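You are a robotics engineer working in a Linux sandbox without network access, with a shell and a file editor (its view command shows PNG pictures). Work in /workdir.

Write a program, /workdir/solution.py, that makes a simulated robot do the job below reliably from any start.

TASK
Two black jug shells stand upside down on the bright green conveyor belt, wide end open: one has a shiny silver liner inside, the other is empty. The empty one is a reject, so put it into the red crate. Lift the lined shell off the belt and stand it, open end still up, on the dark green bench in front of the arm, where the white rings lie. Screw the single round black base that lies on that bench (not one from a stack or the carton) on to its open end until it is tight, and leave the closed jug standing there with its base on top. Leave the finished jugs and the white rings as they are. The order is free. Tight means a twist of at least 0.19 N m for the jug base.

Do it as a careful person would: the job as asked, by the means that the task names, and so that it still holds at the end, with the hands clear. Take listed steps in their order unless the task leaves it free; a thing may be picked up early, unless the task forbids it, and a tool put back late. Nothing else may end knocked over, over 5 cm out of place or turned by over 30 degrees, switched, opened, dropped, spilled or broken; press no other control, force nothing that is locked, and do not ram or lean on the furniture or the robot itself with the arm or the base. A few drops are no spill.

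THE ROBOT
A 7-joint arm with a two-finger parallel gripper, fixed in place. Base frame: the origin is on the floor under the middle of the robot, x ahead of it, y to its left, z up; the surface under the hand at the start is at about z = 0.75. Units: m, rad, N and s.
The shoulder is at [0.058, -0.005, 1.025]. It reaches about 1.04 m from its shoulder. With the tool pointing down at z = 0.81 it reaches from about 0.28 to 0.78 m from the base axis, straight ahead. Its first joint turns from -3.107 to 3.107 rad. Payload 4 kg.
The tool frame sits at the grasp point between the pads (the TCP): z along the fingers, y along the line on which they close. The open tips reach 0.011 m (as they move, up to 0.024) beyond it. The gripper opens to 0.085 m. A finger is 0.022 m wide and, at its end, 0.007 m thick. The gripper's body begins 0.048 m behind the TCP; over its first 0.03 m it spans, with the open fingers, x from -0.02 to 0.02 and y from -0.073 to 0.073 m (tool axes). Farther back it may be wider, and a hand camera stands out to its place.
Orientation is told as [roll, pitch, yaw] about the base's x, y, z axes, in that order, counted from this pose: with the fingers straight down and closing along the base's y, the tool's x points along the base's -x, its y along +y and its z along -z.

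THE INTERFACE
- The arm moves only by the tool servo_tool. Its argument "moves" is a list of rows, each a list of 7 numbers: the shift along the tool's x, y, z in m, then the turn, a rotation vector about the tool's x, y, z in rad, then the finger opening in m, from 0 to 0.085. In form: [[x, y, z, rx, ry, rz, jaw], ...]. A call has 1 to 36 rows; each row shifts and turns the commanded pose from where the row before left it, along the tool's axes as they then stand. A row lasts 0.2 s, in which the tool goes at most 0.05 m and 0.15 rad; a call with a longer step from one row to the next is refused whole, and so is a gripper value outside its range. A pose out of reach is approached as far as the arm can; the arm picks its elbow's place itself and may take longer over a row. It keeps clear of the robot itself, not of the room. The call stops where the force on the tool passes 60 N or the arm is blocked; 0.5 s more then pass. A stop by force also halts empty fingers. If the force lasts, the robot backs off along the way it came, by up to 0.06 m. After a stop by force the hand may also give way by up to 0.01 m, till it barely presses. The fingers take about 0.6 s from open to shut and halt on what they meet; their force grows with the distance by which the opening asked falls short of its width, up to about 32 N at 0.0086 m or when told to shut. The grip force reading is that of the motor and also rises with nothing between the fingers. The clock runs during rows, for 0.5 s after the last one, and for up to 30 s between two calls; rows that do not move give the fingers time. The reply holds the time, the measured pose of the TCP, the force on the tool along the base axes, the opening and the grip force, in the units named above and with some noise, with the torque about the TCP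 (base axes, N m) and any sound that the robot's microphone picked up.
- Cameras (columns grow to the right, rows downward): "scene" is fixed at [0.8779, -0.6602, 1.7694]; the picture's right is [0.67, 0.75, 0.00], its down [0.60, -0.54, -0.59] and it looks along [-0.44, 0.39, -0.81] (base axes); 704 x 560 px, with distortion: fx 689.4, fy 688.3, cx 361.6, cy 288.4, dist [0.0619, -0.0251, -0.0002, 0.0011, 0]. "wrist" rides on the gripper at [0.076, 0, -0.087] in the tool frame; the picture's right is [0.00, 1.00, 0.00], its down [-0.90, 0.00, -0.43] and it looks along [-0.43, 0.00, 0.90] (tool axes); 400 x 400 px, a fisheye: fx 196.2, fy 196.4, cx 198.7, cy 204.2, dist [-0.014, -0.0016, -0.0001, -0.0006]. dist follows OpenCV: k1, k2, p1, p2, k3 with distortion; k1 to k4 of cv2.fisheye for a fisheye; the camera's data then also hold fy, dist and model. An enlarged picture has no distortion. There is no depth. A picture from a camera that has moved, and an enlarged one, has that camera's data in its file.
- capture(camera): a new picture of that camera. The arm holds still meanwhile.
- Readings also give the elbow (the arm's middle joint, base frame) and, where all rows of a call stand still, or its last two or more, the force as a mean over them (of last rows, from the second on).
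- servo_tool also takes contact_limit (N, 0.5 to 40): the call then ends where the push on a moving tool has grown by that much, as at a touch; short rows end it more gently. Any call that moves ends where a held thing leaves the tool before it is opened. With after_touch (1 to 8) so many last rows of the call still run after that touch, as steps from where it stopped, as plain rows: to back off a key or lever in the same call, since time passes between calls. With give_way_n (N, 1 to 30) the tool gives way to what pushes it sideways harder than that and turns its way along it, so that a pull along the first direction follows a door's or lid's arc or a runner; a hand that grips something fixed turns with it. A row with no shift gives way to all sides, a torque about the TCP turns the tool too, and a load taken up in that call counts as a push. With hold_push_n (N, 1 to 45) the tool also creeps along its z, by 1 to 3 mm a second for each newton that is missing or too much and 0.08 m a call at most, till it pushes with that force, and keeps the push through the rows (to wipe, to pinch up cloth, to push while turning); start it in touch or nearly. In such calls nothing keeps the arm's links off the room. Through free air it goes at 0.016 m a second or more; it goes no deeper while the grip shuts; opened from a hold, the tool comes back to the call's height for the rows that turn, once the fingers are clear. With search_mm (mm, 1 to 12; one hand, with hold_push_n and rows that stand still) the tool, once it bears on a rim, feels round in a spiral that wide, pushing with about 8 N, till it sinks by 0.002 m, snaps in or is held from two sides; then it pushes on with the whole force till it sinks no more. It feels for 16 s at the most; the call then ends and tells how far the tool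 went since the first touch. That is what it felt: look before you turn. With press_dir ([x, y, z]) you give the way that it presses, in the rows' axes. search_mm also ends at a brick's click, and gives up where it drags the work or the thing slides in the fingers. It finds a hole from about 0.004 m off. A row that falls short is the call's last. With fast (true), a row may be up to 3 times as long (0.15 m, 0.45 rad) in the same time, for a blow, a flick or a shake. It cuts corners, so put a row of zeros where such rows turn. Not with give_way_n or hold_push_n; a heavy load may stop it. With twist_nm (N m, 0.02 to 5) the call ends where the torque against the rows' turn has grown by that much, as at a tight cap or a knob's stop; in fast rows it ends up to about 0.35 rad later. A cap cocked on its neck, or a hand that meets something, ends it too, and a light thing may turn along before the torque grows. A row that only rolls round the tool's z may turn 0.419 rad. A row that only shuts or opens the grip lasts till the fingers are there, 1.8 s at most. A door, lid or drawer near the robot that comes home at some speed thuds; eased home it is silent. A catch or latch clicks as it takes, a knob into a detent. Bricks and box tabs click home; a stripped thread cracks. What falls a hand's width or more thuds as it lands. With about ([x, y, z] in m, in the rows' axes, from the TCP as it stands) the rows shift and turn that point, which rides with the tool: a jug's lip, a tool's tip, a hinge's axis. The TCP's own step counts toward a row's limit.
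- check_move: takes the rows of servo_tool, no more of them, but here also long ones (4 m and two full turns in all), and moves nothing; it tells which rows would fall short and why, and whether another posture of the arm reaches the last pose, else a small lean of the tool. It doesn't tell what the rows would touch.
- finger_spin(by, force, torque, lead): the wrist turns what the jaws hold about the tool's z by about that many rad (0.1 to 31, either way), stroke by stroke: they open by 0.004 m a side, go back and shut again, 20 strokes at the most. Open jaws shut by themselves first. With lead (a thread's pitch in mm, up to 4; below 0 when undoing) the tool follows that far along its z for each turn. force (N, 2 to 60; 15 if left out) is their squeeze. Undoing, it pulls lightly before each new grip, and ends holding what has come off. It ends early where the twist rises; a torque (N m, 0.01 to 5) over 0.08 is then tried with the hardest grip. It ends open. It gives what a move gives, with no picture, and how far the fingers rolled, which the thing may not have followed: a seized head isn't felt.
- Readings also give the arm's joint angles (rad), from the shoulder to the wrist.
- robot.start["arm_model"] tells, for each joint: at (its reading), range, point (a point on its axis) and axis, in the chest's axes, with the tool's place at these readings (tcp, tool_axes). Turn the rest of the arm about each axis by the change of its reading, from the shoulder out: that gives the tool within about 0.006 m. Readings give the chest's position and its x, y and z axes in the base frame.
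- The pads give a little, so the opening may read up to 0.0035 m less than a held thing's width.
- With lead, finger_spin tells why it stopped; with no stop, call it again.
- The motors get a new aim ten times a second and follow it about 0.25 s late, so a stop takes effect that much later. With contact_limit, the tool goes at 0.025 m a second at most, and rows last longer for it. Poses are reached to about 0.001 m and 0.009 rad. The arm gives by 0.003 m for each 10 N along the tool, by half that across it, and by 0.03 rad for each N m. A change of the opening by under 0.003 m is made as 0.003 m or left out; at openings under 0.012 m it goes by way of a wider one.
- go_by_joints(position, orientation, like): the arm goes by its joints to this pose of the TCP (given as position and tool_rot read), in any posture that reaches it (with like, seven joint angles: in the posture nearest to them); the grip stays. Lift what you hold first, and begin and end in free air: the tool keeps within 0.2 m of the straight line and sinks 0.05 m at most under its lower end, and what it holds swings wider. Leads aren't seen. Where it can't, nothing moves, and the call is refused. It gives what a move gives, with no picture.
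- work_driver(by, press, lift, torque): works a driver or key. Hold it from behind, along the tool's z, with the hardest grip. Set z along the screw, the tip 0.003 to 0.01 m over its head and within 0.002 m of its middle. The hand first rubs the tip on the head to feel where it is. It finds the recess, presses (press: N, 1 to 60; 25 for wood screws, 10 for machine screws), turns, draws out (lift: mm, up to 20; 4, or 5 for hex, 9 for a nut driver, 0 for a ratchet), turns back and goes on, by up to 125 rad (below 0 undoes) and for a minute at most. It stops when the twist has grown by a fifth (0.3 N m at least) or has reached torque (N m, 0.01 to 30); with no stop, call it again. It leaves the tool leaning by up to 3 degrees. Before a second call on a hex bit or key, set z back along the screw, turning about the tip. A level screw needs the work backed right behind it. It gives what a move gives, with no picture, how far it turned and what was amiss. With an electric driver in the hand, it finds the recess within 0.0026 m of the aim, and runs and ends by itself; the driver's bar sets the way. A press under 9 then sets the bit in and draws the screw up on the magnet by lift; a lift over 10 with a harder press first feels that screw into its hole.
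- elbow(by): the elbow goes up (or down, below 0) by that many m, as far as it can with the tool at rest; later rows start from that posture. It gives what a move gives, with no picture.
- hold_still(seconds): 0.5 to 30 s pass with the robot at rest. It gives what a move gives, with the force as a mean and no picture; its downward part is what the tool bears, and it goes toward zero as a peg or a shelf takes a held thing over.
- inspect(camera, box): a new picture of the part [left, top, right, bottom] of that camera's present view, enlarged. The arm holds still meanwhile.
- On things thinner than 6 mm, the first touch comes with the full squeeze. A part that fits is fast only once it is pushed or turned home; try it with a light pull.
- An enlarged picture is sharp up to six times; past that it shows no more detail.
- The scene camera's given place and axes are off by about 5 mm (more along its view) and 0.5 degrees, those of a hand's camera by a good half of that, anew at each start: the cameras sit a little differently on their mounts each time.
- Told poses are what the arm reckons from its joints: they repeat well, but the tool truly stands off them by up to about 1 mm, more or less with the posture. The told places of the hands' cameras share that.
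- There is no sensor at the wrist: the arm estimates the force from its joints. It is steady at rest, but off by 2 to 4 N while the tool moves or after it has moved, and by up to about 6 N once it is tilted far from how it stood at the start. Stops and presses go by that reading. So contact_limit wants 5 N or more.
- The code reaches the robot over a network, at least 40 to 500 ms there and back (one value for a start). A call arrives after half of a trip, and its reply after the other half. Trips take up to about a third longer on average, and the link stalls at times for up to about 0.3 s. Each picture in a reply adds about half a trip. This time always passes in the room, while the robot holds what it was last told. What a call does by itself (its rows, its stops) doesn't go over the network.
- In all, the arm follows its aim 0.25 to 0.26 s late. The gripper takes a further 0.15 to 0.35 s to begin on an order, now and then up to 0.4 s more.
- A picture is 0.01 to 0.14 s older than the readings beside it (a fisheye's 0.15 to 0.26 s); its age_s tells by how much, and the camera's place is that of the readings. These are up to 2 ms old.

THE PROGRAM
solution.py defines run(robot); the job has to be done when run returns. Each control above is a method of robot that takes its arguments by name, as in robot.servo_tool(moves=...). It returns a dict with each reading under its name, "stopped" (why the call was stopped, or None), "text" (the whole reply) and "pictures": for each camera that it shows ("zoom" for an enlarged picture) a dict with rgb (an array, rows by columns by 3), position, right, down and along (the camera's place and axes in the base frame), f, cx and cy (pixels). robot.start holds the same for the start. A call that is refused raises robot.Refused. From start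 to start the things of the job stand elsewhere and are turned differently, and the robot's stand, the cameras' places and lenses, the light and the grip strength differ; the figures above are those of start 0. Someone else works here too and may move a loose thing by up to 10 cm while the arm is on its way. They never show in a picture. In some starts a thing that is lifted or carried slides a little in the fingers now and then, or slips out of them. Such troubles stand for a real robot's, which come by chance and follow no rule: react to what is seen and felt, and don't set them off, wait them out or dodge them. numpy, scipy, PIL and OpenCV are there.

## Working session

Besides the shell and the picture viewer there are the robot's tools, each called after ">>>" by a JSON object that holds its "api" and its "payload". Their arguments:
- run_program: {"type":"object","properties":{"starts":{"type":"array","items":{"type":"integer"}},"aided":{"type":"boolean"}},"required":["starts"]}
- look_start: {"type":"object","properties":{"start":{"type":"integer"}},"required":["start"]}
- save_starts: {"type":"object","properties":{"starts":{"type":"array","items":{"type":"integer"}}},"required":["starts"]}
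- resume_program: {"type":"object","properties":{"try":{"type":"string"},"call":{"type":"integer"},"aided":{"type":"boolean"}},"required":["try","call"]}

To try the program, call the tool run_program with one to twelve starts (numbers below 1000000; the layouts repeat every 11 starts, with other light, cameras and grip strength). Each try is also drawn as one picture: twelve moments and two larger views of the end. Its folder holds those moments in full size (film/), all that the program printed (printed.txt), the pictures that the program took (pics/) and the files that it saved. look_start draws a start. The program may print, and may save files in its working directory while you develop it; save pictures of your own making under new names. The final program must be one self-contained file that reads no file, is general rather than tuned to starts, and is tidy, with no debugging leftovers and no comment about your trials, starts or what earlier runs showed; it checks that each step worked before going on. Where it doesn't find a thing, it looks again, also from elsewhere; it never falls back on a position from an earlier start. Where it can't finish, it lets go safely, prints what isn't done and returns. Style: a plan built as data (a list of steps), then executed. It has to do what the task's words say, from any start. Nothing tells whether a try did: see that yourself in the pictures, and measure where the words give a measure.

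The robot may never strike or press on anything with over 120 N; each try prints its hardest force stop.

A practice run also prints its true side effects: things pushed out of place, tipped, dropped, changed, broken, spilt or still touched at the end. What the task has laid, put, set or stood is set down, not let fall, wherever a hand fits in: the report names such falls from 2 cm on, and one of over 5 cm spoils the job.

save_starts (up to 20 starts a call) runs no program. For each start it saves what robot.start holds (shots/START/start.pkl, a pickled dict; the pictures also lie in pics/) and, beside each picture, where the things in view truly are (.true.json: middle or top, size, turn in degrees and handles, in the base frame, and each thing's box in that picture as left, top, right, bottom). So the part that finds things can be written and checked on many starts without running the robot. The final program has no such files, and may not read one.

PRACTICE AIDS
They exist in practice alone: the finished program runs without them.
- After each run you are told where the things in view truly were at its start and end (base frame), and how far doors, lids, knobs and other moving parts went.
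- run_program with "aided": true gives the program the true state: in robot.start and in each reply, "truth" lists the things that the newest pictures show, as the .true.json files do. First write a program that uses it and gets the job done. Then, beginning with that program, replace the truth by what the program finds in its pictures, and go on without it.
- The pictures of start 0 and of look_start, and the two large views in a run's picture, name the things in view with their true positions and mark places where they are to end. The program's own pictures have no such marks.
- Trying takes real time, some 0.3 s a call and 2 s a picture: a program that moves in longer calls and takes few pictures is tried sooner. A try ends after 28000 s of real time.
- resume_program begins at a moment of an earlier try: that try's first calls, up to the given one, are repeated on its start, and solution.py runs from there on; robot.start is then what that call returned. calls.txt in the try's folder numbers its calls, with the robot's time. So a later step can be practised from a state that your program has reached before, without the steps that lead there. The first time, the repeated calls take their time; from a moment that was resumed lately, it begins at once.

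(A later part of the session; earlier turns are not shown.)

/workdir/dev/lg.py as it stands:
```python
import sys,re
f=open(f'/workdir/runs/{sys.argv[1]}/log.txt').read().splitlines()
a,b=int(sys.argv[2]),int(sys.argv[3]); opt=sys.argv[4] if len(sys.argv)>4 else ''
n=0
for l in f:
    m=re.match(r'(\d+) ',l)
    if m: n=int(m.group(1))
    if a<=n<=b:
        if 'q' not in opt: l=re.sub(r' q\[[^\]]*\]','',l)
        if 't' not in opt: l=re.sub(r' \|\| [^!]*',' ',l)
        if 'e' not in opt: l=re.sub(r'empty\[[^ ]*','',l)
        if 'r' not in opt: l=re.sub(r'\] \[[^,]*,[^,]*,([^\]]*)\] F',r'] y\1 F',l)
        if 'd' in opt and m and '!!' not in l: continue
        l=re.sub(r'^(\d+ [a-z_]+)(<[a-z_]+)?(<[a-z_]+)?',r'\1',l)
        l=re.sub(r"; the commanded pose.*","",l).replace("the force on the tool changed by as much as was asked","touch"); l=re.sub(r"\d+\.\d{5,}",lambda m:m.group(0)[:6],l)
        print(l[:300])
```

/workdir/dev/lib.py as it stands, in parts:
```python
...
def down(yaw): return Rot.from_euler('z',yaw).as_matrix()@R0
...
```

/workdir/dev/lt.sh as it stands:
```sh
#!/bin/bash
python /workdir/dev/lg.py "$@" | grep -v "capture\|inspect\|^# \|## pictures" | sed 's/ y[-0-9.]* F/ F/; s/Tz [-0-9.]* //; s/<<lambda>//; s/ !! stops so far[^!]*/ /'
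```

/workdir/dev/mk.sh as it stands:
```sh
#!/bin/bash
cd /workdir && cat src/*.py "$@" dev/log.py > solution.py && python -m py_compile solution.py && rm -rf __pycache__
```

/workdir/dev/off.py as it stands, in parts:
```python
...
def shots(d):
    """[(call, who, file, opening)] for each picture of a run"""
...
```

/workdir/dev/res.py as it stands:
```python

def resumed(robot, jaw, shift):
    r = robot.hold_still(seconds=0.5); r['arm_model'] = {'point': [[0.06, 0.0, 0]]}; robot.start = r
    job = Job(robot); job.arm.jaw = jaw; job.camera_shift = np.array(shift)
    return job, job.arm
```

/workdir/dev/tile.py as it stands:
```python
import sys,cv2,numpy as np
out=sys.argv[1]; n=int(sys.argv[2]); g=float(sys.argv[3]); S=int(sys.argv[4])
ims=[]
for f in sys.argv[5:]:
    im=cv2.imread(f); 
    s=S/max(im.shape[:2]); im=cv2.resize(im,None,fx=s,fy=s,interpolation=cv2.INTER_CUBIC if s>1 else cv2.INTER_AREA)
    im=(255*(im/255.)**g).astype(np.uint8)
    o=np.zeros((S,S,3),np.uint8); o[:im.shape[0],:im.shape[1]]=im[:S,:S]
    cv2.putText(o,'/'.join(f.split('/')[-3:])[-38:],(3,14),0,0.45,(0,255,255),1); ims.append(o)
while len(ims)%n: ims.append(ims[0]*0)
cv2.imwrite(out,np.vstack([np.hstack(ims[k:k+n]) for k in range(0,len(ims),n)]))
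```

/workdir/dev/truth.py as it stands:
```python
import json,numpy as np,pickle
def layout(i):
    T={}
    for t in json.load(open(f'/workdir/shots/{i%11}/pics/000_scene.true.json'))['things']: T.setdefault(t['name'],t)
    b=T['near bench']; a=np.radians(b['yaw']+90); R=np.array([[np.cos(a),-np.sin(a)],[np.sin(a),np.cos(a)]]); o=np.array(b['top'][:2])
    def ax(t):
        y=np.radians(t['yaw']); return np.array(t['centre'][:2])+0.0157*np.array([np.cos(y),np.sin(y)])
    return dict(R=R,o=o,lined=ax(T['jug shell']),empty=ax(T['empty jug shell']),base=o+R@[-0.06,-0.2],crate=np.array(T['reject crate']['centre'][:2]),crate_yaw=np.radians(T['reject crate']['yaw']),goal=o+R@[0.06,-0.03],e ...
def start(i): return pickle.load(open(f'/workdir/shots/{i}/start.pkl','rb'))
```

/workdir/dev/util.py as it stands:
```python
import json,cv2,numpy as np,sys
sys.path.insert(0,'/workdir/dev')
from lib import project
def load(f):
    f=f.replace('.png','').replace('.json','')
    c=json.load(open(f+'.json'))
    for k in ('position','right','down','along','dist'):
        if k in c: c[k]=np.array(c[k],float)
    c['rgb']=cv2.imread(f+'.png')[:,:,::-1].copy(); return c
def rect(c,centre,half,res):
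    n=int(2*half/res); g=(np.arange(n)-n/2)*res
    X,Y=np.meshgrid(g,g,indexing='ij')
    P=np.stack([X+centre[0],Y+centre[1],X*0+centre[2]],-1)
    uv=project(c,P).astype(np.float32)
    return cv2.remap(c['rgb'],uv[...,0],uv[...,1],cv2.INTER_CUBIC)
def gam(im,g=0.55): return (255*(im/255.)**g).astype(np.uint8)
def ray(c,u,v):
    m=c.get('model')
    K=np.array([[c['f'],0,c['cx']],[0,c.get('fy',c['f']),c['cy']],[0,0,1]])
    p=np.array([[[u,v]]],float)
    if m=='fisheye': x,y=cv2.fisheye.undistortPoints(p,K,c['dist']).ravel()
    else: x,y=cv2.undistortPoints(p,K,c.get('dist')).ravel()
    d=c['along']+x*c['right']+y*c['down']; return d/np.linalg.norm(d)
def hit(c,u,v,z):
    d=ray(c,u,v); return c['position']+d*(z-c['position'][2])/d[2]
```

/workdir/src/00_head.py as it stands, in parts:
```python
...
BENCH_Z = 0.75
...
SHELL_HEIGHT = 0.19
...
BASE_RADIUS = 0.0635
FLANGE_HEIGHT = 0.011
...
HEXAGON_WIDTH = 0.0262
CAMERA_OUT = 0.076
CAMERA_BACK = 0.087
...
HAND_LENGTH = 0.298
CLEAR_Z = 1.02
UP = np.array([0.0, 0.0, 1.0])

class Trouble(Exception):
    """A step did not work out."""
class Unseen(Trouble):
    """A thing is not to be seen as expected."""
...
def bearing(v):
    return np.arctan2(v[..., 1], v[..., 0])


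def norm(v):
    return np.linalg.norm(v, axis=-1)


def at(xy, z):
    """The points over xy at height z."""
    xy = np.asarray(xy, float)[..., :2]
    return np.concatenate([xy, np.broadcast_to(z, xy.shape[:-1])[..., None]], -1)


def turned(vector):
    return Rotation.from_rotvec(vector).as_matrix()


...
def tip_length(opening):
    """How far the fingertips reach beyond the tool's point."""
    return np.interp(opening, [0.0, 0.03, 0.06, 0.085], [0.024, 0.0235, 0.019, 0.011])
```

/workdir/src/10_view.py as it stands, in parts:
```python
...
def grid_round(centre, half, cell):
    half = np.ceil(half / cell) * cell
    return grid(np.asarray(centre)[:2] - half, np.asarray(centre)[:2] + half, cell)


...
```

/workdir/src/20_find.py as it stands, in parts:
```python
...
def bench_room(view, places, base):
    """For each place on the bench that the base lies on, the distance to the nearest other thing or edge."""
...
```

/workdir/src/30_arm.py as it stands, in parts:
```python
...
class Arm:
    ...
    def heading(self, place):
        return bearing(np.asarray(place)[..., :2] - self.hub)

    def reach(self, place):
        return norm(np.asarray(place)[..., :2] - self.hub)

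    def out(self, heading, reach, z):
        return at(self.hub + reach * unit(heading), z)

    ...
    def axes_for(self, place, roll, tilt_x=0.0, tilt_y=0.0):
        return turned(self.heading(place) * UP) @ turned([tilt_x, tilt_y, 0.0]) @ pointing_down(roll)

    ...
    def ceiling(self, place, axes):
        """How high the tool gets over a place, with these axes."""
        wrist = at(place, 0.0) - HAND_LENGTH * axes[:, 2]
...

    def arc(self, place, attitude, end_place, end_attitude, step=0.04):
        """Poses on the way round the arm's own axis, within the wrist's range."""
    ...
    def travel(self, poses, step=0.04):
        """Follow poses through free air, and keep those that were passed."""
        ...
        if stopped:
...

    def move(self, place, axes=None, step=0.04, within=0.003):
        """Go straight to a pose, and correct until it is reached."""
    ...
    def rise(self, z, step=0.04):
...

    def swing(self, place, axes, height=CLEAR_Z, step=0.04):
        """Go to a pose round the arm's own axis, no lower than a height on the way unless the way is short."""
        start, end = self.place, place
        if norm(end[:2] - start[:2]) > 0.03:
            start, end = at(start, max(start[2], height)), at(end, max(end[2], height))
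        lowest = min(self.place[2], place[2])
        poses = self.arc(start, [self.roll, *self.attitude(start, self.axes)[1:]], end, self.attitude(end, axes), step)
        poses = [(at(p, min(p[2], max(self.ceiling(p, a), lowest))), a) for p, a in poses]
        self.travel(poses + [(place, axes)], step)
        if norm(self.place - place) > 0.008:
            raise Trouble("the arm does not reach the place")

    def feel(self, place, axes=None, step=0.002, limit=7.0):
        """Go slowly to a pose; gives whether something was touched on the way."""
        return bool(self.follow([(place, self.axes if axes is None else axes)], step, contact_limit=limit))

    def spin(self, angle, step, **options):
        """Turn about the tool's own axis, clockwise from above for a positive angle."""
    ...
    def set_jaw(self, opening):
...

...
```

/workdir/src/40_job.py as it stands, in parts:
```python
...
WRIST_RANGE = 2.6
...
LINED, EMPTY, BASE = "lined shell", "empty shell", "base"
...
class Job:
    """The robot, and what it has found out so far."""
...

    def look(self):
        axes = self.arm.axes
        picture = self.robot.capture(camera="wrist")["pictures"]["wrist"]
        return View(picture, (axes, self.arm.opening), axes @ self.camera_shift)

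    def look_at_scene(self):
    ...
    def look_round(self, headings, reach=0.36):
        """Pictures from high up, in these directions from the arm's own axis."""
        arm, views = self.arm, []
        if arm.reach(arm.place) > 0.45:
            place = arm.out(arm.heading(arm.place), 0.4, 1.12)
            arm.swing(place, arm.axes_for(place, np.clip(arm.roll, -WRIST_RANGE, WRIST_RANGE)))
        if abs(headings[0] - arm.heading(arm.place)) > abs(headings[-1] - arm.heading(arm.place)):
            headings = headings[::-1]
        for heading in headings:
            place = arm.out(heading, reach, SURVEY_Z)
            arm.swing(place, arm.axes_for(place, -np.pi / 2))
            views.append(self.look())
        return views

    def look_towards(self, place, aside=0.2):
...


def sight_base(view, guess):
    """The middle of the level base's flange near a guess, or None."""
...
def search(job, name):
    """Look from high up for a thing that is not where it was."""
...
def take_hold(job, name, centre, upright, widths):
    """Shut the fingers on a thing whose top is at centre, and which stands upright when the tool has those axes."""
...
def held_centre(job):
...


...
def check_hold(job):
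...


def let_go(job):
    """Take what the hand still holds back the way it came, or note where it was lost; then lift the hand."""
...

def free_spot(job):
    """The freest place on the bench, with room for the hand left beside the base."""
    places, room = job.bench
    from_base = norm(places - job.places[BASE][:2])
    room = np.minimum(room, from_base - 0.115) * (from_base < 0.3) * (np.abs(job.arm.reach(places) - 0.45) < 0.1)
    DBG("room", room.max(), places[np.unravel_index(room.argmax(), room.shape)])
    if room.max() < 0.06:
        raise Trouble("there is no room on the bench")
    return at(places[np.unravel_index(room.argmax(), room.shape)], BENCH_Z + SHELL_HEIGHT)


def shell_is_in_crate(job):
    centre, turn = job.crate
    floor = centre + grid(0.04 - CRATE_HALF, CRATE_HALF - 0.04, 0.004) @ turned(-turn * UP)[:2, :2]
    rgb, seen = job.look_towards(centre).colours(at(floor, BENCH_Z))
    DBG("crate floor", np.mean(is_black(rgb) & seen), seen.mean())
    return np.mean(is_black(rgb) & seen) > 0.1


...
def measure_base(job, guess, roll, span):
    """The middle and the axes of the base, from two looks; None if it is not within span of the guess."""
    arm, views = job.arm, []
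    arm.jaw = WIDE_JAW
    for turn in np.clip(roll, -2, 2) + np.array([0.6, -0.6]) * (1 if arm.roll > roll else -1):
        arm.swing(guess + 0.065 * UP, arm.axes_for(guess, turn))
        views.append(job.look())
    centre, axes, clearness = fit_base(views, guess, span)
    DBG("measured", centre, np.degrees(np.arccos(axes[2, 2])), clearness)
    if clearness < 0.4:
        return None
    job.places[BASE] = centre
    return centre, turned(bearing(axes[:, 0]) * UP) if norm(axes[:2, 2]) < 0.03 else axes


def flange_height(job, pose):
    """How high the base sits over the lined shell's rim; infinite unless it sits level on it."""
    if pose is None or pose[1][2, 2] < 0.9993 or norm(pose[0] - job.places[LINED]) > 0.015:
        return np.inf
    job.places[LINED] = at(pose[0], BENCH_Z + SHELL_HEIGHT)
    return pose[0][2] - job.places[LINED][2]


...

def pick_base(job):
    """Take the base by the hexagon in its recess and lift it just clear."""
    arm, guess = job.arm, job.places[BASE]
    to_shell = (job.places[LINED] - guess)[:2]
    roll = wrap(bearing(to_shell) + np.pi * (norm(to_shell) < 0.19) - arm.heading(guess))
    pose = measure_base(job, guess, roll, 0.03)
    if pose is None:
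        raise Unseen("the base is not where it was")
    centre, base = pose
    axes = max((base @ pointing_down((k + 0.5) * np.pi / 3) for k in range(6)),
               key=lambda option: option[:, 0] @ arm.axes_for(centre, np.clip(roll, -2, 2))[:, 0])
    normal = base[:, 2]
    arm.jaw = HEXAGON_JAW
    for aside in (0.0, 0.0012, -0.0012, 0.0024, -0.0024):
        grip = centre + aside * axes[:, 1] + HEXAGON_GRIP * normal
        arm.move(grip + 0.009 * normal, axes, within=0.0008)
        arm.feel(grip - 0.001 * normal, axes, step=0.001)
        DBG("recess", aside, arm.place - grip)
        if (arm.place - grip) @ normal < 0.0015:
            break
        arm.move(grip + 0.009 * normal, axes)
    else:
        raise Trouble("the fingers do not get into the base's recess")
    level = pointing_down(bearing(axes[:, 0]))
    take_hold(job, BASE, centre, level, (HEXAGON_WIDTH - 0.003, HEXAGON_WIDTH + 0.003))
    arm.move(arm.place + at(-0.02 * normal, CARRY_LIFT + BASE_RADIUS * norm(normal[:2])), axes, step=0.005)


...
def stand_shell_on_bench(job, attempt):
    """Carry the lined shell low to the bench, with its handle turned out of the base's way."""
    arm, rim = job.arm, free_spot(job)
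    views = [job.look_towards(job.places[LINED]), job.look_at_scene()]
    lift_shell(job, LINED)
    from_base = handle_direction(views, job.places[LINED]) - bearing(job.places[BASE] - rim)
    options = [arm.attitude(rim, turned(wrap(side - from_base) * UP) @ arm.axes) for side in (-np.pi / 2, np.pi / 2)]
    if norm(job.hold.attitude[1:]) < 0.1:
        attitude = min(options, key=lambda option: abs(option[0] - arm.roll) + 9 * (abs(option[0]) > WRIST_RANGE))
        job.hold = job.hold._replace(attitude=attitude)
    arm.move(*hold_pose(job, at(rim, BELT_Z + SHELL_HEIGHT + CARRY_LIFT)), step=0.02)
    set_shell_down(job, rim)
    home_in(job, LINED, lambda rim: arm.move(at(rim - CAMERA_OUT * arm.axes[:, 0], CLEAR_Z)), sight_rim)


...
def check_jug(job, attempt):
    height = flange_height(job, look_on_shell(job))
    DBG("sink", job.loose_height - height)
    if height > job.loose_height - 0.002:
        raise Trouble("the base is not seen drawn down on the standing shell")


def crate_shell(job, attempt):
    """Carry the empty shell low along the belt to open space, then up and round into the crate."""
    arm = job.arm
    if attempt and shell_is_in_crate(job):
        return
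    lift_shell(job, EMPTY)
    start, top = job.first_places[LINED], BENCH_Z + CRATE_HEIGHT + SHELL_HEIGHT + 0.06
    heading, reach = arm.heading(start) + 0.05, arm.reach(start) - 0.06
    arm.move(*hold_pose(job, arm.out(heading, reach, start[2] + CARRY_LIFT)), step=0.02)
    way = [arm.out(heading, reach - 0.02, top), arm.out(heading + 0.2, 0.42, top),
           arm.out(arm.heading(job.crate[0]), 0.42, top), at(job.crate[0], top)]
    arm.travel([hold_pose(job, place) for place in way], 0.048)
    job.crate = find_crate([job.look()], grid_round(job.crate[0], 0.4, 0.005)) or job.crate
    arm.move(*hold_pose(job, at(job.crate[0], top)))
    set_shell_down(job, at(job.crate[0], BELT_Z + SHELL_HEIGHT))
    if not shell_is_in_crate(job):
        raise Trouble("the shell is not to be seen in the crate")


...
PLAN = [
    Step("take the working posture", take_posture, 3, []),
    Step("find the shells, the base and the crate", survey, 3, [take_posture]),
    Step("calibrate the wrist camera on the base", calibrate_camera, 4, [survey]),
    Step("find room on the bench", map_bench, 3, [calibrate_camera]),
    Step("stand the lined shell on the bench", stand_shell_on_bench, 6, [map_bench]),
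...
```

View /workdir/runs/021_start101/film.png

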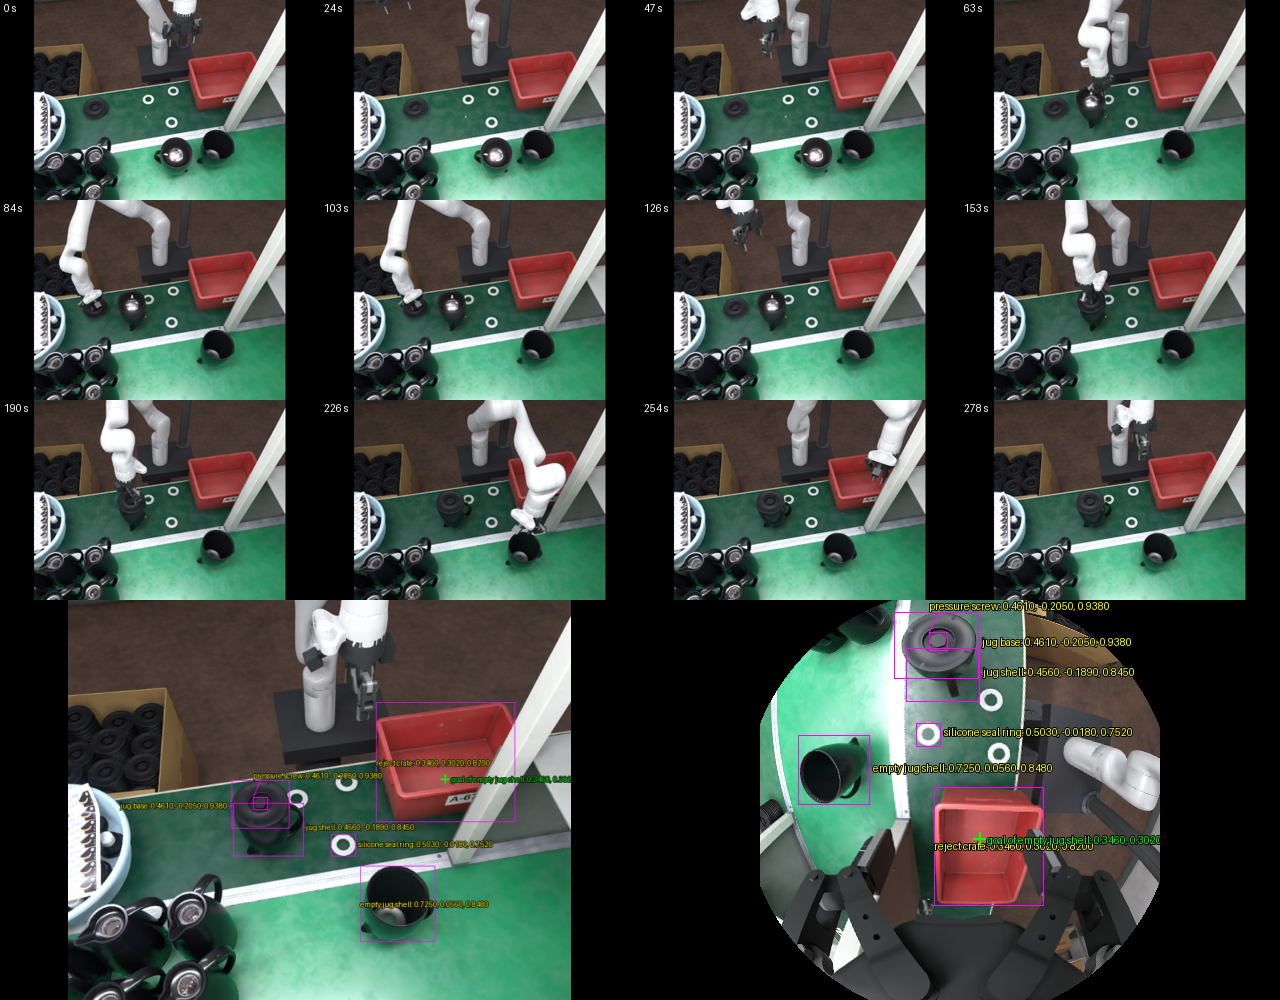

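```bash
cd /workdir && dev/lt.sh 021_start101 130 135 | cut -c1-150; dev/lt.sh 021_start101 40 50 | cut -c1-120;  dev/lt.sh 021_start101 72 76 | cut -c1-120; grep -h -B1 "sink -inf\|loose inf" runs/021_*/log.txt | grep measured; grep -h "## calibration" runs/021_start112/log.txt runs/021_start101/log.txt runs/021_start102/log.txt; dev/lt.sh 021_start112 56 66 | cut -c1-120; dev/lt.sh 021_start107 84 110 | cut -c1-130; grep "in hand" runs/021_start107/log.txt; python - <<'EOF'
exec(open('/workdir/dev/off.py').read())
S=[s[2] for s in shots('021_start107') if 91<=s[0]<=108]
print([s[-13:] for s in S])
os.system('python dev/tile.py dev/t.png 4 0.6 380 '+' '.join(S[:8]))
EOF
```

```text
## measured [0.4612, -0.2041, 0.9399] 0.8148 0.9126
## sink 0.0035
131 swing [13] t226.0 [0.6683,0.0814,0.9926] F[-0.8,-0.8,-1.3] o 0.0244 0.1
## rim [0.725, 0.104] 0.7718 [0.7257, 0.1077, 0.9408] 0.6389
133 move [1] t227.1 [0.6752,0.0719,0.9744] F[-1.5,-0.3,-2.2] o 0.0244 0.1
134 feel [13,9.0] t228.6 [0.6751,0.0725,0.9669] F[-2.5,-1.1,-0.8] o 0.0241 0.1 !! stopped in row 4: touch
## measured [0.3486, -0.4001, 0.7587] 1.6167 0.8
41 move [8] t84.3 [0.3491,-0.3992,0.7912] F[-1.9,-1.1,-1.5] o 0.03 0.0
42 move [1] t85.1 [0.3483,-0.4005,0.7902] F[-2.0,-1.6,-1.2] o 0.03 0.0
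43 feel [10,7.0] t87.8 [0.3478,-0.4013,0.7837] F[-1.8,-0.3,1.7] o 0.03 0.1
## recess 0.0 [-0.0008, -0.0012, 0.002]
44 move [1] t88.5 [0.3488,-0.3994,0.788] F[-1.6,-1.9,-0.9] o 0.03 0.1
45 move [1] t89.6 [0.3498,-0.4011,0.7911] F[-0.5,-0.7,-1.2] o 0.03 0.1
46 feel [11,7.0] t92.9 [0.3492,-0.4009,0.7837] F[-0.4,-1.1,0.3] o 0.03 0.1 !! stopped in row 11: touch
## recess 0.0012 [-0.0, 0.0002, 0.002]
47 move [1] t93.7 [0.3494,-0.4014,0.7907] F[-0.9,-1.4,-0.7] o 0.03 0.0
48 move [1] t94.5 [0.3483,-0.399,0.7906] F[-0.6,-0.2,-1.8] o 0.03 0.0
49 feel [10,7.0] t97.4 [0.3484,-0.3996,0.7836] F[-0.7,0.2,-0.8] o 0.0304 0.4 !! stopped in row 10: touch
## recess -0.0012 [0.0004, -0.0005, 0.0019]
50 move [1] t98.2 [0.3479,-0.3981,0.7907] F[-0.1,-0.5,-2.1] o 0.03 0.0
72 swing [11] t135.4 [0.3448,-0.4,0.8259] F[-1.2,-2.0,-1.3] o 0.0852 0.0
## measured [0.348, -0.399, 0.7601] 1.9663 0.8364
74 move [1] t137.8 [0.3482,-0.3981,0.7916] F[-1.2,-0.2,-1.0] o 0.0308 0.0
75 feel [10,7.0] t140.4 [0.3483,-0.3985,0.7837] F[-2.0,-1.9,1.5] o 0.0308 0.0
## recess 0.0 [0.0001, -0.0003, 0.0006]
76 set_jaw [2] t141.6 [0.3485,-0.3984,0.7839] F[-1.6,-0.8,1.9] o 0.0268 19.5
## measured [0.4545, -0.2015, 0.941] 2.182 0.8397
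## measured [0.2547, -0.4053, 0.9403] 2.6306 0.8107
## measured [0.2496, -0.4068, 0.9423] 2.6766 0.7963
## measured [0.4528, -0.2034, 0.9399] 2.24 0.789
## measured [0.4133, -0.0997, 0.9444] 2.211 0.7827
## calibration [0.349, -0.4013, -0.0029, 0.0015, 0.0021] [-0.0004, 0.0006, -0.0005, 0.001, -0.0004, 0.0005, -0.0007, -0.0002, -0.0001]
## calibration [0.3491, -0.4004, -0.0018, 0.0006, 0.0023] [0.0003, -0.0, -0.0, -0.0005, -0.0002, 0.0004, 0.0001, 0.0003, -0.0004]
## calibration [0.3483, -0.399, -0.0034, 0.0003, 0.0013] [0.0002, -0.0002, -0.0001, -0.0004, 0.0, 0.0004, 0.0002, 0.0001, -0.0003]
## calibration [0.2983, -0.3003, -0.0014, -0.0022, 0.0084] [0.0001, 0.0001, -0.0001, -0.0, -0.0002, 0.0, -0.0001, 0.0001, 0.0001]
56 move [1] t105.0 [0.3638,-0.3707,0.8076] F[0.7,-0.5,-1.0] o 0.0271 42.0
57 swing [6] t107.0 [0.3644,-0.3705,0.8073] F[-0.6,0.2,-1.2] o 0.0271 41.9
58 swing [8] t109.1 [0.3877,-0.3258,1.0] F[-0.5,0.7,-0.8] o 0.0271 41.7
## rim [0.4559, -0.2029] 0.6925 [0.4547, -0.2032, 0.9393] 0.6556
## held [-0.0004, 0.001, 0.0223] 0.4833
60 move [4] t110.6 [0.4549,-0.2035,0.9824] F[-0.5,1.1,-1.3] o 0.0271 41.9
61 feel [11,7.0] t112.9 [0.4558,-0.2027,0.9727] F[-0.5,1.2,-1.5] o 0.0271 41.9 !! stopped in row 8: touch
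## seated [0.0009, 0.0001, 0.006]
62 move [1] t113.6 [0.4562,-0.2029,0.9824] F[-2.3,0.9,-2.6] o 0.0271 41.8
63 feel [11,7.0] t115.8 [0.4569,-0.2029,0.9729] F[-1.1,1.2,0.3] o 0.0271 42.3 !! stopped in row 8: touch
## seated [0.002, -0.0001, 0.0062]
64 move [1] t116.5 [0.4536,-0.2033,0.9833] F[0.8,1.2,-2.5] o 0.0271 41.5
65 feel [12,7.0] t119.5 [0.4531,-0.2023,0.9674] F[-0.5,1.2,-0.9] o 0.0271 42.3 !! stopped in row 12: touch
## seated [-0.0018, 0.0005, 0.0007]
66 set_jaw [2] t120.8 [0.4525,-0.2033,0.9672] F[1.4,0.4,-2.3] o 0.0307 0.1
84 feel [10,7.0] t162.5 [0.0,-0.4943,0.7839] F[-0.9,-0.6,-0.3] o 0.03 0.0
## recess 0.0012 [-0.0004, -0.0001, -0.0003]
85 set_jaw [2] t164.1 [-0.0002,-0.4944,0.7842] F[-0.9,-0.6,0.5] o 0.0273 19.7
86 move [6] t166.2 [-0.0001,-0.4941,0.8094] F[-0.7,0.6,-3.2] o 0.0273 19.6
87 move [2] t167.6 [0.039,-0.4825,0.8096] F[1.1,0.8,-0.7] o 0.0273 20.2
88 swing [6] t169.9 [0.0393,-0.4822,0.8093] F[-0.6,0.8,-1.2] o 0.0273 20.2
89 swing [7] t172.2 [0.0864,-0.466,1.0001] F[-0.9,-1.4,-0.3] o 0.0273 20.3
## rim [0.2186, -0.4264] 0.6832 [0.2198, -0.4262, 0.9372] 0.7389
## held [0.0005, -0.0001, 0.0233] 0.4722
91 move [4] t174.5 [0.1872,-0.4362,0.9871] F[-0.6,2.5,0.6] o 0.0 15.5 !! heard: thud !! stopped in row 4: the held thing left the 
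94 set_jaw [2] t177.9 [0.1872,-0.4361,0.9872] F[-0.8,2.1,0.5] o 0.0239 0.0
95 ease_off [6] t180.0 [0.187,-0.4359,1.0168] F[0.6,0.0,0.0] o 0.0239 0.0
96 move [1] t181.2 [0.1868,-0.4359,1.0204] F[1.0,-0.8,-0.6] o 0.0239 0.1
97 swing [6] t184.1 [0.2204,-0.4268,1.0127] F[1.6,-0.3,-0.8] o 0.0853 0.1
99 swing [11] t187.8 [0.2202,-0.4258,1.0125] F[-0.1,-0.1,-1.8] o 0.0853 0.1
## measured [0.2302, -0.4286, 0.9266] 29.9112 0.2769
## rim [0.2198, -0.4242] 0.7305 [0.2211, -0.4256, 0.9383] 0.9056
102 swing [5] t191.8 [0.2007,-0.3741,1.1204] F[0.9,0.4,-0.4] o 0.0853 0.0
103 swing [29] t198.5 [0.243,-0.3099,1.19] F[1.0,0.1,-1.1] o 0.0853 0.1
## search base [array([ 0.0704 , -0.4292])]
105 swing [14] t202.9 [0.0731,-0.4293,0.8254] F[0.8,-0.2,0.0] o 0.0853 0.1
107 swing [11] t206.7 [0.0693,-0.4293,0.8267] F[-0.4,1.2,-0.8] o 0.0853 0.1
## measured [0.0652, -0.4329, 0.7463] 4.6812 0.3507
## in hand [0.0016, -0.0, -0.0239] 0.4722 0.0048
## in hand [0.0025, -0.0008, -0.0296] 0.5 0.004
## in hand [-0.0002, -0.0011, 0.0008] 0.4222 0.0027
## in hand [-0.0005, 0.0004, 0.0] 0.3 0.0036
['112_wrist.png', '113_scene.png', '118_wrist.png', '121_wrist.png', '122_wrist.png', '126_wrist.png', '128_wrist.png', '130_wrist.png']
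```

View /workdir/dev/t.png

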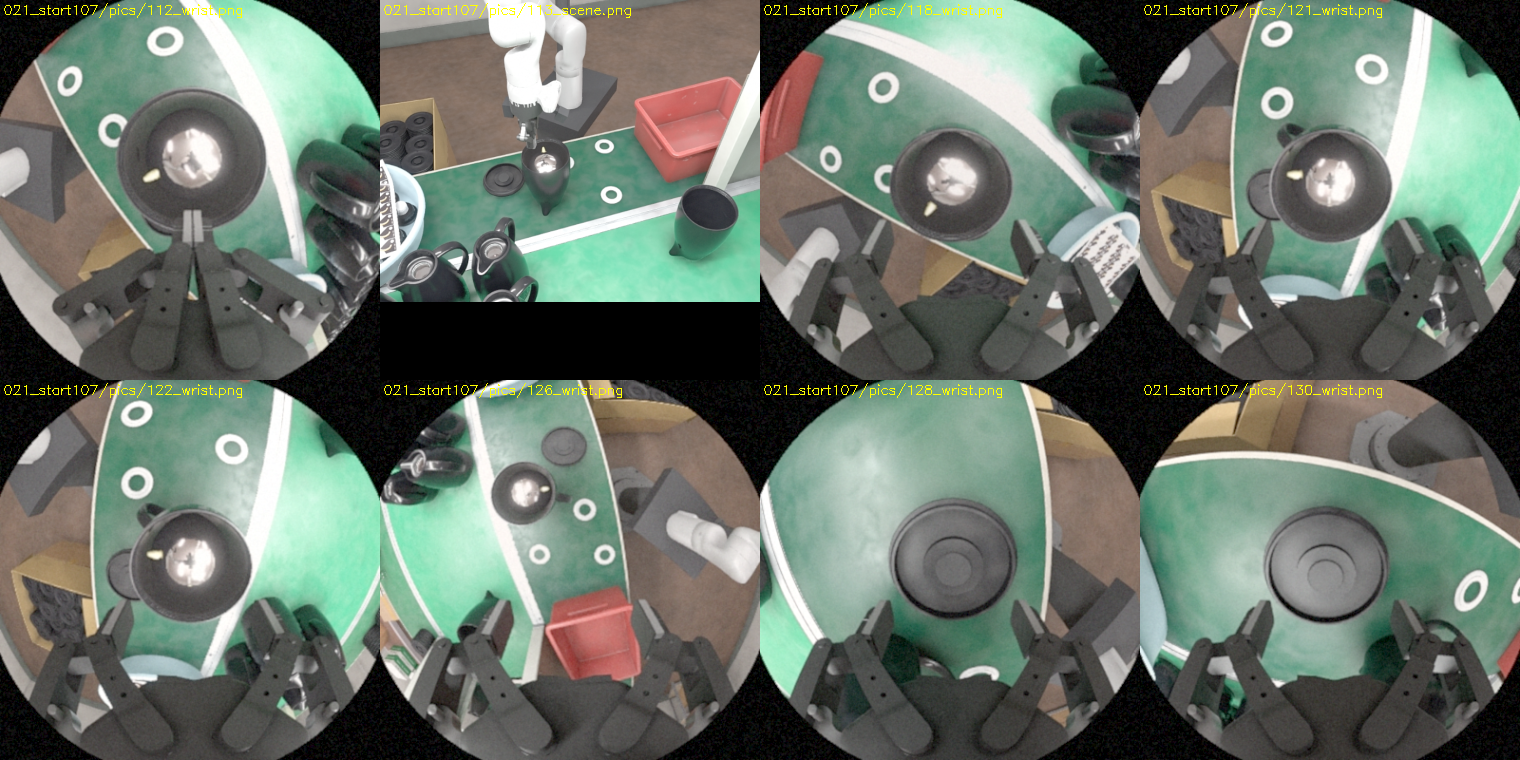

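```bash
cd /workdir && python - <<'EOF'
p='/workdir/src/30_arm.py'; s=open(p).read()
a=s.index('    def swing'); b=s.index('    def feel')
s=s[:a]+'''    def swing(self, place, axes, height=CLEAR_Z, step=0.04):
        """Go to a pose, no lower than a height unless the way is short; wide turns are made close to the arm's axis."""
        start, end = self.place, place
        if norm(end[:2] - start[:2]) > 0.03:
            start, end = at(start, max(start[2], height)), at(end, max(end[2], height))
        stops = [(start, [self.roll, *self.attitude(start, self.axes)[1:]]), (end, self.attitude(end, axes))]
        if abs(self.heading(end) - self.heading(start)) > 0.15 and max(self.reach(start), self.reach(end)) > 0.5:
            stops[1:1] = [(self.out(self.heading(p), min(self.reach(p), FREE_REACH), max(p[2], TURNING_Z)), attitude)
                          for p, attitude in stops]
        lowest = min(self.place[2], place[2])
        poses = [(at(p, min(p[2], max(self.ceiling(p, a), lowest))), a)
                 for first, second in zip(stops, stops[1:]) for p, a in self.arc(*first, *second, step)]
        self.travel(poses + [(place, axes)], step)
        if norm(self.place - place) > 0.008:
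            raise Trouble("the arm does not reach the place")

'''+s[b:]
open(p,'w').write(s)
p='/workdir/src/00_head.py'; s=open(p).read()
s=s.replace('CLEAR_Z = 1.02\n','FREE_REACH = 0.42\nCLEAR_Z = 1.02\nTURNING_Z = 1.06\n')
open(p,'w').write(s)
p='/workdir/src/40_job.py'; s=open(p).read()
s=s.replace('''        if arm.reach(arm.place) > 0.45:
            place = arm.out(arm.heading(arm.place), 0.4, 1.12)
            arm.swing(place, arm.axes_for(place, np.clip(arm.roll, -WRIST_RANGE, WRIST_RANGE)))
''','').replace('''    def look(self):
        axes = self.arm.axes
''','''    def look(self):
        """A picture from the wrist, once the arm has settled."""
        self.arm.reading = self.robot.hold_still(seconds=0.5)
        axes = self.arm.axes
''').replace('pose[1][2, 2] < 0.9993','pose[1][2, 2] < np.cos(0.06)').replace('job.loose_height - 0.002','job.loose_height - 0.0015').replace('@ normal < 0.0015','@ normal < 0.002').replace('< 0.03 else axes','< 0.04 else axes').replace('0.42, top','FREE_REACH, top')
open(p,'w').write(s)
EOF
grep "## calibration" runs/021_start107/log.txt; cat > dev/x.py <<'EOF'

def run(robot):
    job, arm = resumed(robot, 0.085, SHIFT)
    g = np.array([0.0704, -0.4292, 0.761])
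    for roll in (-1.2, 0.0):
        arm.swing(g + 0.05 * UP, arm.axes_for(g, roll - 0.6))
        v = job.look(); c = sight_base(v, g)
        robot.inspect(camera="wrist", box=[110, 100, 290, 280])
    arm.jaw = 0.0
    axes = arm.axes_for(g, -np.pi / 2)
    for r in (0.042, 0.025, 0.0, 0.056, 0.066):
        p = at(c, 0.80) + r * axes[:, 1]
        arm.move(p, axes); arm.feel(at(p, 0.772), axes, step=0.002)
        DBG("probe", r, arm.place[2] - 0.024)
        arm.move(p, axes)
EOF
python - <<'EOF'
l=[l for l in open('/workdir/runs/021_start107/log.txt') if l.startswith('## calibration')][-1]; c=eval(l[15:l.find(']')+1])
s=open('/workdir/dev/x.py').read().replace('SHIFT',str(c[2:])); open('/workdir/dev/x.py','w').write(s)
EOF
dev/mk.sh dev/res.py dev/x.py
```

```text
## calibration [-0.0006, -0.4933, 0.0016, -0.0024, -0.0032] [-0.0, 0.0001, -0.0, 0.0001, -0.0001, 0.0002, -0.0001, 0.0, -0.0001]
```

>>> {"api": "resume_program", "payload": {"try": "021_start107", "call": 107, "aided": true}}

```text
start 107: the program ran to its end; ended at 246 s after 24 calls; force stops 0; side effects: base tipped; picture: runs/022_start107/film.png
truly, at the start (base frame, m): empty jug shell middle [0.644, -0.381, 0.848], turned -135.0 degrees; reject crate middle [0.536, -0.013, 0.82], turned -132.0 degrees; jug shell middle [0.498, -0.52, 0.848], turned 15.0 degrees; near bench top [0.182, -0.395, 0.75], turned -135.0 degrees; silicone seal ring middle [0.195, -0.287, 0.752], turned -135.0 degrees; silicone seal ring middle [0.277, -0.162, 0.752], turned -115.0 degrees; silicone seal ring middle [0.378, -0.333, 0.752], turned -95.0 degrees
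truly, at the end (base frame, m): 
truly, parts that move: pressure screw turns from 0 (shut) to 900 (open) degrees: 0 at the start, 0 to 0 on the way, 0 at the end
```

```bash
cd /workdir; grep "^##" runs/022_start107/log.txt; grep -o "jug b[^ ]*" runs/022_start107/log.txt | tail -1; python dev/tile.py dev/t.png 2 0.6 500 $(ls runs/022_start107/pics/*zoom.png | tail -2)
```

```text
## base [0.0624, -0.4272] 0.6879 [0.0657, -0.4326, 0.7522] 0.7722
## base [0.0644, -0.4352] 0.6459 [0.0657, -0.4329, 0.7532] 0.7556
## probe 0.042 0.7607
## probe 0.025 0.7617
## probe 0.0 0.7663
## probe 0.056 0.7666
## probe 0.066 0.7605
jug b[0.065,-0.432,0.759]-2/180
```

View /workdir/dev/t.png

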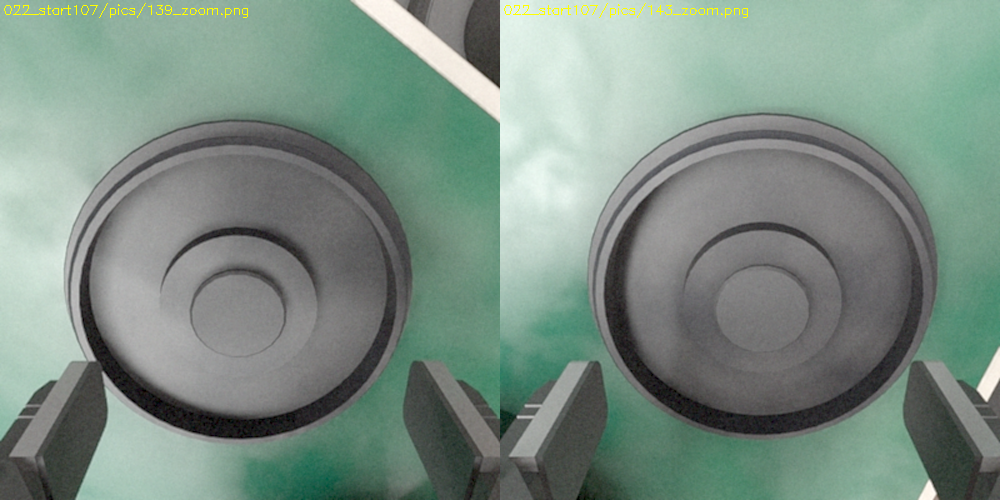

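```bash
cd /workdir && python - <<'EOF'
p='/workdir/src/40_job.py'; s=open(p).read()
a=s.index('def free_spot'); b=s.index('def shell_is_in_crate')
s=s[:a]+'''def free_spot(job, other, near, within):
    """The freest place on the bench near a point, with room for the hand left beside another thing."""
    places, room = job.bench
    room = np.minimum(room, norm(places - other[:2]) - 0.115)
    room *= (norm(places - near[:2]) < within) & (np.abs(job.arm.reach(places) - 0.45) < 0.1)
    DBG("room", room.max(), places[np.unravel_index(room.argmax(), room.shape)])
    if room.max() < 0.06:
        raise Trouble("there is no room on the bench")
    return places[np.unravel_index(room.argmax(), room.shape)]


'''+s[b:]
s=s.replace('''    free_spot(job)
''','''    free_spot(job, base, base, 0.3)
''').replace('''    arm, rim = job.arm, free_spot(job)
''','''    arm, base = job.arm, job.places[BASE]
    rim = at(free_spot(job, base, base, 0.3), BENCH_Z + SHELL_HEIGHT)
''').replace('bearing(job.places[BASE] - rim)','bearing(base - rim)')
s=s.replace('''def pick_base(job):''','''def turn_base_over(job):
    """Take an upturned base by the pad in its middle with a leaning hand, roll the wrist, and lay it down."""
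    arm = job.arm
    centre = sight_base(job.look(), job.places[BASE])
    if centre is None or centre[2] > BENCH_Z + FLANGE_HEIGHT - 0.004:
        raise Unseen("the base is not where it was")
    centre[2] = BENCH_Z + FLANGE_HEIGHT
    spot = free_spot(job, job.places[LINED], centre, 0.1)
    roll = 1.8 * np.sign(arm.heading(centre) - arm.heading(job.places[LINED]))
    axes = arm.axes_for(centre, roll) @ turned([0.0, -0.87, 0.0])
    grip = centre - axes @ [FINGER_WIDTH / 2, 0.0, tip_length(PAD_WIDTH)]
    arm.jaw = PAD_WIDTH + 0.01
    arm.swing(grip + 0.04 * UP, axes, arm.place[2])
    arm.feel(grip - 0.001 * UP, axes)
    DBG("pad", arm.place - grip)
    take_hold(job, BASE, centre, axes, (PAD_WIDTH - 0.006, PAD_WIDTH + 0.004))
    arm.move(at(spot, BENCH_Z + BASE_RADIUS + 0.012) - axes @ job.hold.offset, axes, step=0.02)
    rolled = arm.axes_for(centre, roll - np.pi * np.sign(roll))
    axes = rolled @ turned([0.0, 1.42, 0.0])
    arm.swing(held_centre(job) - axes @ job.hold.offset, axes, 0.0)
    arm.move(at(spot, BENCH_Z + 0.05) - axes @ job.hold.offset, axes, step=0.01)
    check_hold(job)
    job.hold, job.places[BASE] = None, at(spot - 0.02 * rolled[:2, 0], centre[2])
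    arm.set_jaw(PAD_WIDTH + 0.01)
    axes = rolled @ turned([0.0, 1.2, 0.0])
    arm.travel([(at(spot - back * rolled[:2, 0], BENCH_Z + 0.024), axes) for back in (0.08, 0.13)], 0.01)
    arm.rise(CLEAR_Z)


def pick_base(job):''')
s=s.replace('''    if pose is None:
        raise Unseen("the base is not where it was")
    centre, base = pose''','''    if pose is None:
        turn_base_over(job)
        raise Trouble("the base had to be turned over first")
    centre, base = pose''')
open(p,'w').write(s)
p='/workdir/src/00_head.py'; s=open(p).read()
s=s.replace('CAMERA_OUT =','PAD_WIDTH = 0.032\nFINGER_WIDTH = 0.022\nCAMERA_OUT =')
open(p,'w').write(s)
EOF
cat > dev/res.py <<'EOF'

def resumed(robot, jaw, shift):
    r = robot.hold_still(seconds=0.5); r['arm_model'] = {'point': [[0.06, 0.0, 0]]}; robot.start = r
    job = Job(robot); job.arm.jaw = jaw; job.camera_shift = np.array(shift)
    return job, job.arm
def setup(job, base0, lined0, lined, base):
    job.first_places = {BASE: at(base0, 0.761), LINED: at(lined0, 0.943), EMPTY: at(lined0, 0.943)}
    job.places = {BASE: at(base, 0.761), LINED: at(lined, 0.94)}
def step_of(action, tries=None):
    s = [s for s in PLAN if s.action is action][0]
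    return s._replace(tries=tries or s.tries)
EOF
cat > dev/x.py <<'EOF'

def run(robot):
    job, arm = resumed(robot, 0.085, [0.0016, -0.0024, -0.0032])
    setup(job, [-0.0006, -0.4933], [0.513, -0.516], [0.2198, -0.4262], [0.0704, -0.4292])
    base = job.places[BASE]
    view = job.look_towards(base, 0.1); places = grid_round(base, 0.45, 0.003)
    job.bench = places, bench_room(view, places, base)
    try: pick_base(job)
    except Trouble as t:
        print(t); let_go(job)
    job.places[BASE] = search(job, BASE)
    measure_base(job, job.places[BASE], -1.2, 0.03)
EOF
dev/mk.sh dev/res.py dev/x.py
```

```text
(no output)
```

>>> {"api": "resume_program", "payload": {"try": "021_start107", "call": 107, "aided": true}}

```text
start 107: the program ran to its end; ended at 265 s after 31 calls; force stops 0; side effects: base tipped; picture: runs/023_start107/film.png
truly, at the start (base frame, m): empty jug shell middle [0.644, -0.381, 0.848], turned -135.0 degrees; reject crate middle [0.536, -0.013, 0.82], turned -132.0 degrees; jug shell middle [0.498, -0.52, 0.848], turned 15.0 degrees; near bench top [0.182, -0.395, 0.75], turned -135.0 degrees; silicone seal ring middle [0.195, -0.287, 0.752], turned -135.0 degrees; silicone seal ring middle [0.277, -0.162, 0.752], turned -115.0 degrees; silicone seal ring middle [0.378, -0.333, 0.752], turned -95.0 degrees
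truly, at the end (base frame, m): empty jug shell middle [0.644, -0.381, 0.848], turned -135.0 degrees; reject crate middle [0.536, -0.013, 0.82], turned -132.0 degrees; jug shell middle [0.215, -0.412, 0.845], turned -71.0 degrees; near bench top [0.182, -0.395, 0.75], turned -135.0 degrees; pressure screw middle [0.048, -0.457, 0.759], turned to 0.0 degrees (shut 0.0, open 900.0); jug base middle [0.048, -0.457, 0.758], turned -1.0 degrees; jug shell's liner middle [0.218, -0.428, 0.852], turned 127.0 degrees; silicone seal ring middle [0.195, -0.287, 0.752], turned -135.0 degrees; jug stopper middle [-0.098, -0.67, 0.786], turned -135.0 degrees; jug stopper middle [-0.103, -0.716, 0.8], turned -135.0 degrees; jug stopper middle [-0.177, -0.66, 0.786], turned -45.0 degrees; jug stopper middle [-0.067, -0.743, 0.786], turned -105.0 degrees; vacuum jug middle [0.254, -0.691, 0.855], turned -76.0 degrees; vacuum jug's liner middle [0.258, -0.707, 0.847], turned 23.0 degrees; jug base middle [0.258, -0.707, 0.761], turned -76.0 degrees; silicone seal ring middle [0.258, -0.707, 0.925], turned 23.0 degrees
truly, parts that move: pressure screw turns from 0 (shut) to 900 (open) degrees: 0 at the start, 0 to 0 on the way, 0 at the end
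stopped in row 5: the held thing left the tool
```

```bash
cd /workdir; sed -i 's/capture\\|inspect/capture\\|hold_still\\|inspect/' dev/lt.sh; dev/lt.sh 023_start107 12 50 tq | sed 's/jug s\[[^ ]*//g' | cut -c1-220
```

```text
## base [0.0644, -0.4252] 0.5282 [0.0656, -0.4329, 0.7507] 0.7722
## room 0.1129 [0.0104, -0.5162]
13 swing [9] t229.8 [0.0553,-0.4308,0.8245] F[0.8,0.1,-0.9] o 0.0416 0.0 q[-2.6,1.0,-0.7,1.8,-0.4,0.7,-1.0] ||   jug b[0.065,-0.433,0.758]-2/180
14 feel [21,7.0] t234.9 [0.0559,-0.4314,0.7846] F[0.1,-0.1,3.8] o 0.0416 0.4 q[-2.6,1.1,-0.7,1.8,-0.4,0.7,-0.9] ||   jug b[0.065,-0.433,0.758]-2/180
## pad [0.0007, -0.0008, 0.0002]
15 set_jaw [2] t237.0 [0.0557,-0.4314,0.7854] F[-0.6,-0.9,4.7] o 0.0332 19.3 q[-2.6,1.1,-0.7,1.8,-0.4,0.7,-0.9] ||   jug b[0.065,-0.433,0.758]-2/180
16 move [6] t238.7 [0.0195,-0.4857,0.826] F[0.9,0.5,-0.5] o 0.0 16.3 q[-2.5,1.0,-0.6,1.6,-0.4,0.9,-1.0] ||   jug b[0.048,-0.457,0.758]-1/180 !! stopped in row 5: the held thing left the tool
20 set_jaw [2] t243.1 [0.0196,-0.4858,0.8258] F[0.8,0.1,-0.6] o 0.0239 0.0 q[-2.5,1.0,-0.6,1.6,-0.4,0.9,-1.0] ||   jug b[0.048,-0.457,0.758]-1/180
21 ease_off [6] t245.2 [-0.003,-0.4807,0.8447] F[0.9,0.7,-0.2] o 0.0239 0.1 q[-2.5,1.0,-0.6,1.6,-0.4,1.0,-1.0] ||   jug b[0.048,-0.457,0.758]-1/180
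22 move [9] t248.0 [-0.0025,-0.4818,1.021] F[1.5,-0.2,-0.9] o 0.0239 0.0 q[-2.6,0.7,-0.7,1.4,-0.4,1.3,-1.2] ||   jug b[0.048,-0.457,0.758]-1/180
23 swing [10] t250.9 [0.1268,-0.3532,1.1898] F[-0.6,-0.2,-1.5] o 0.0239 0.0 q[-2.0,0.2,-0.8,1.2,0.1,1.8,-1.7] ||  
## search base [array([ 0.0504 , -0.4542]), array([ 0.2604 , -0.7032])]
26 swing [12] t257.1 [0.05,-0.4527,0.8258] F[0.8,-2.0,-0.7] o 0.0853 0.0 q[-1.9,0.7,-0.5,1.8,0.4,0.8,-2.2] ||   jug b[0.048,-0.457,0.758]-1/180
29 swing [11] t262.3 [0.05,-0.4545,0.8263] F[-0.4,2.0,-0.8] o 0.0853 0.0 q[-2.1,0.8,-0.8,1.8,0.7,0.9,-1.2] ||   jug b[0.048,-0.457,0.758]-1/180
## measured [0.0491, -0.457, 0.7442] 3.8461 0.3149
```

```bash
cd /workdir && cat > dev/x.py <<'EOF'

def run(robot):
    job, arm = resumed(robot, 0.085, [0.0016, -0.0024, -0.0032])
    setup(job, [-0.0006, -0.4933], [0.513, -0.516], [0.2198, -0.4262], [0.0704, -0.4292])
    base = job.places[BASE]
    view = job.look_towards(base, 0.1); places = grid_round(base, 0.45, 0.003)
    job.bench = places, bench_room(view, places, base)
    for i in range(4):
        try: pick_base(job)
        except Trouble as t:
            DBG(t); let_go(job)
            job.places[BASE] = search(job, BASE)
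            if "turned" in str(t): break
    measure_base(job, job.places[BASE], -1.2, 0.03)
    job.look_towards(base, 0.6)
EOF
dev/mk.sh dev/res.py dev/x.py
```

```text
(no output)
```

>>> {"api": "resume_program", "payload": {"try": "021_start107", "call": 107, "aided": true}}

```text
start 107: the program ran to its end; ended at 289 s after 38 calls; force stops 0; side effects: base tipped; picture: runs/024_start107/film.png
truly, at the start (base frame, m): empty jug shell middle [0.644, -0.381, 0.848], turned -135.0 degrees; reject crate middle [0.536, -0.013, 0.82], turned -132.0 degrees; jug shell middle [0.498, -0.52, 0.848], turned 15.0 degrees; near bench top [0.182, -0.395, 0.75], turned -135.0 degrees; silicone seal ring middle [0.195, -0.287, 0.752], turned -135.0 degrees; silicone seal ring middle [0.277, -0.162, 0.752], turned -115.0 degrees; silicone seal ring middle [0.378, -0.333, 0.752], turned -95.0 degrees
truly, at the end (base frame, m): empty jug shell middle [0.644, -0.381, 0.848], turned -135.0 degrees; reject crate middle [0.536, -0.013, 0.82], turned -132.0 degrees; jug shell middle [0.215, -0.412, 0.845], turned -71.0 degrees; jug shell's liner middle [0.218, -0.428, 0.852], turned 127.0 degrees; silicone seal ring middle [0.195, -0.287, 0.752], turned -135.0 degrees
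truly, parts that move: pressure screw turns from 0 (shut) to 900 (open) degrees: 0 at the start, 0 to 0 on the way, 0 at the end
```

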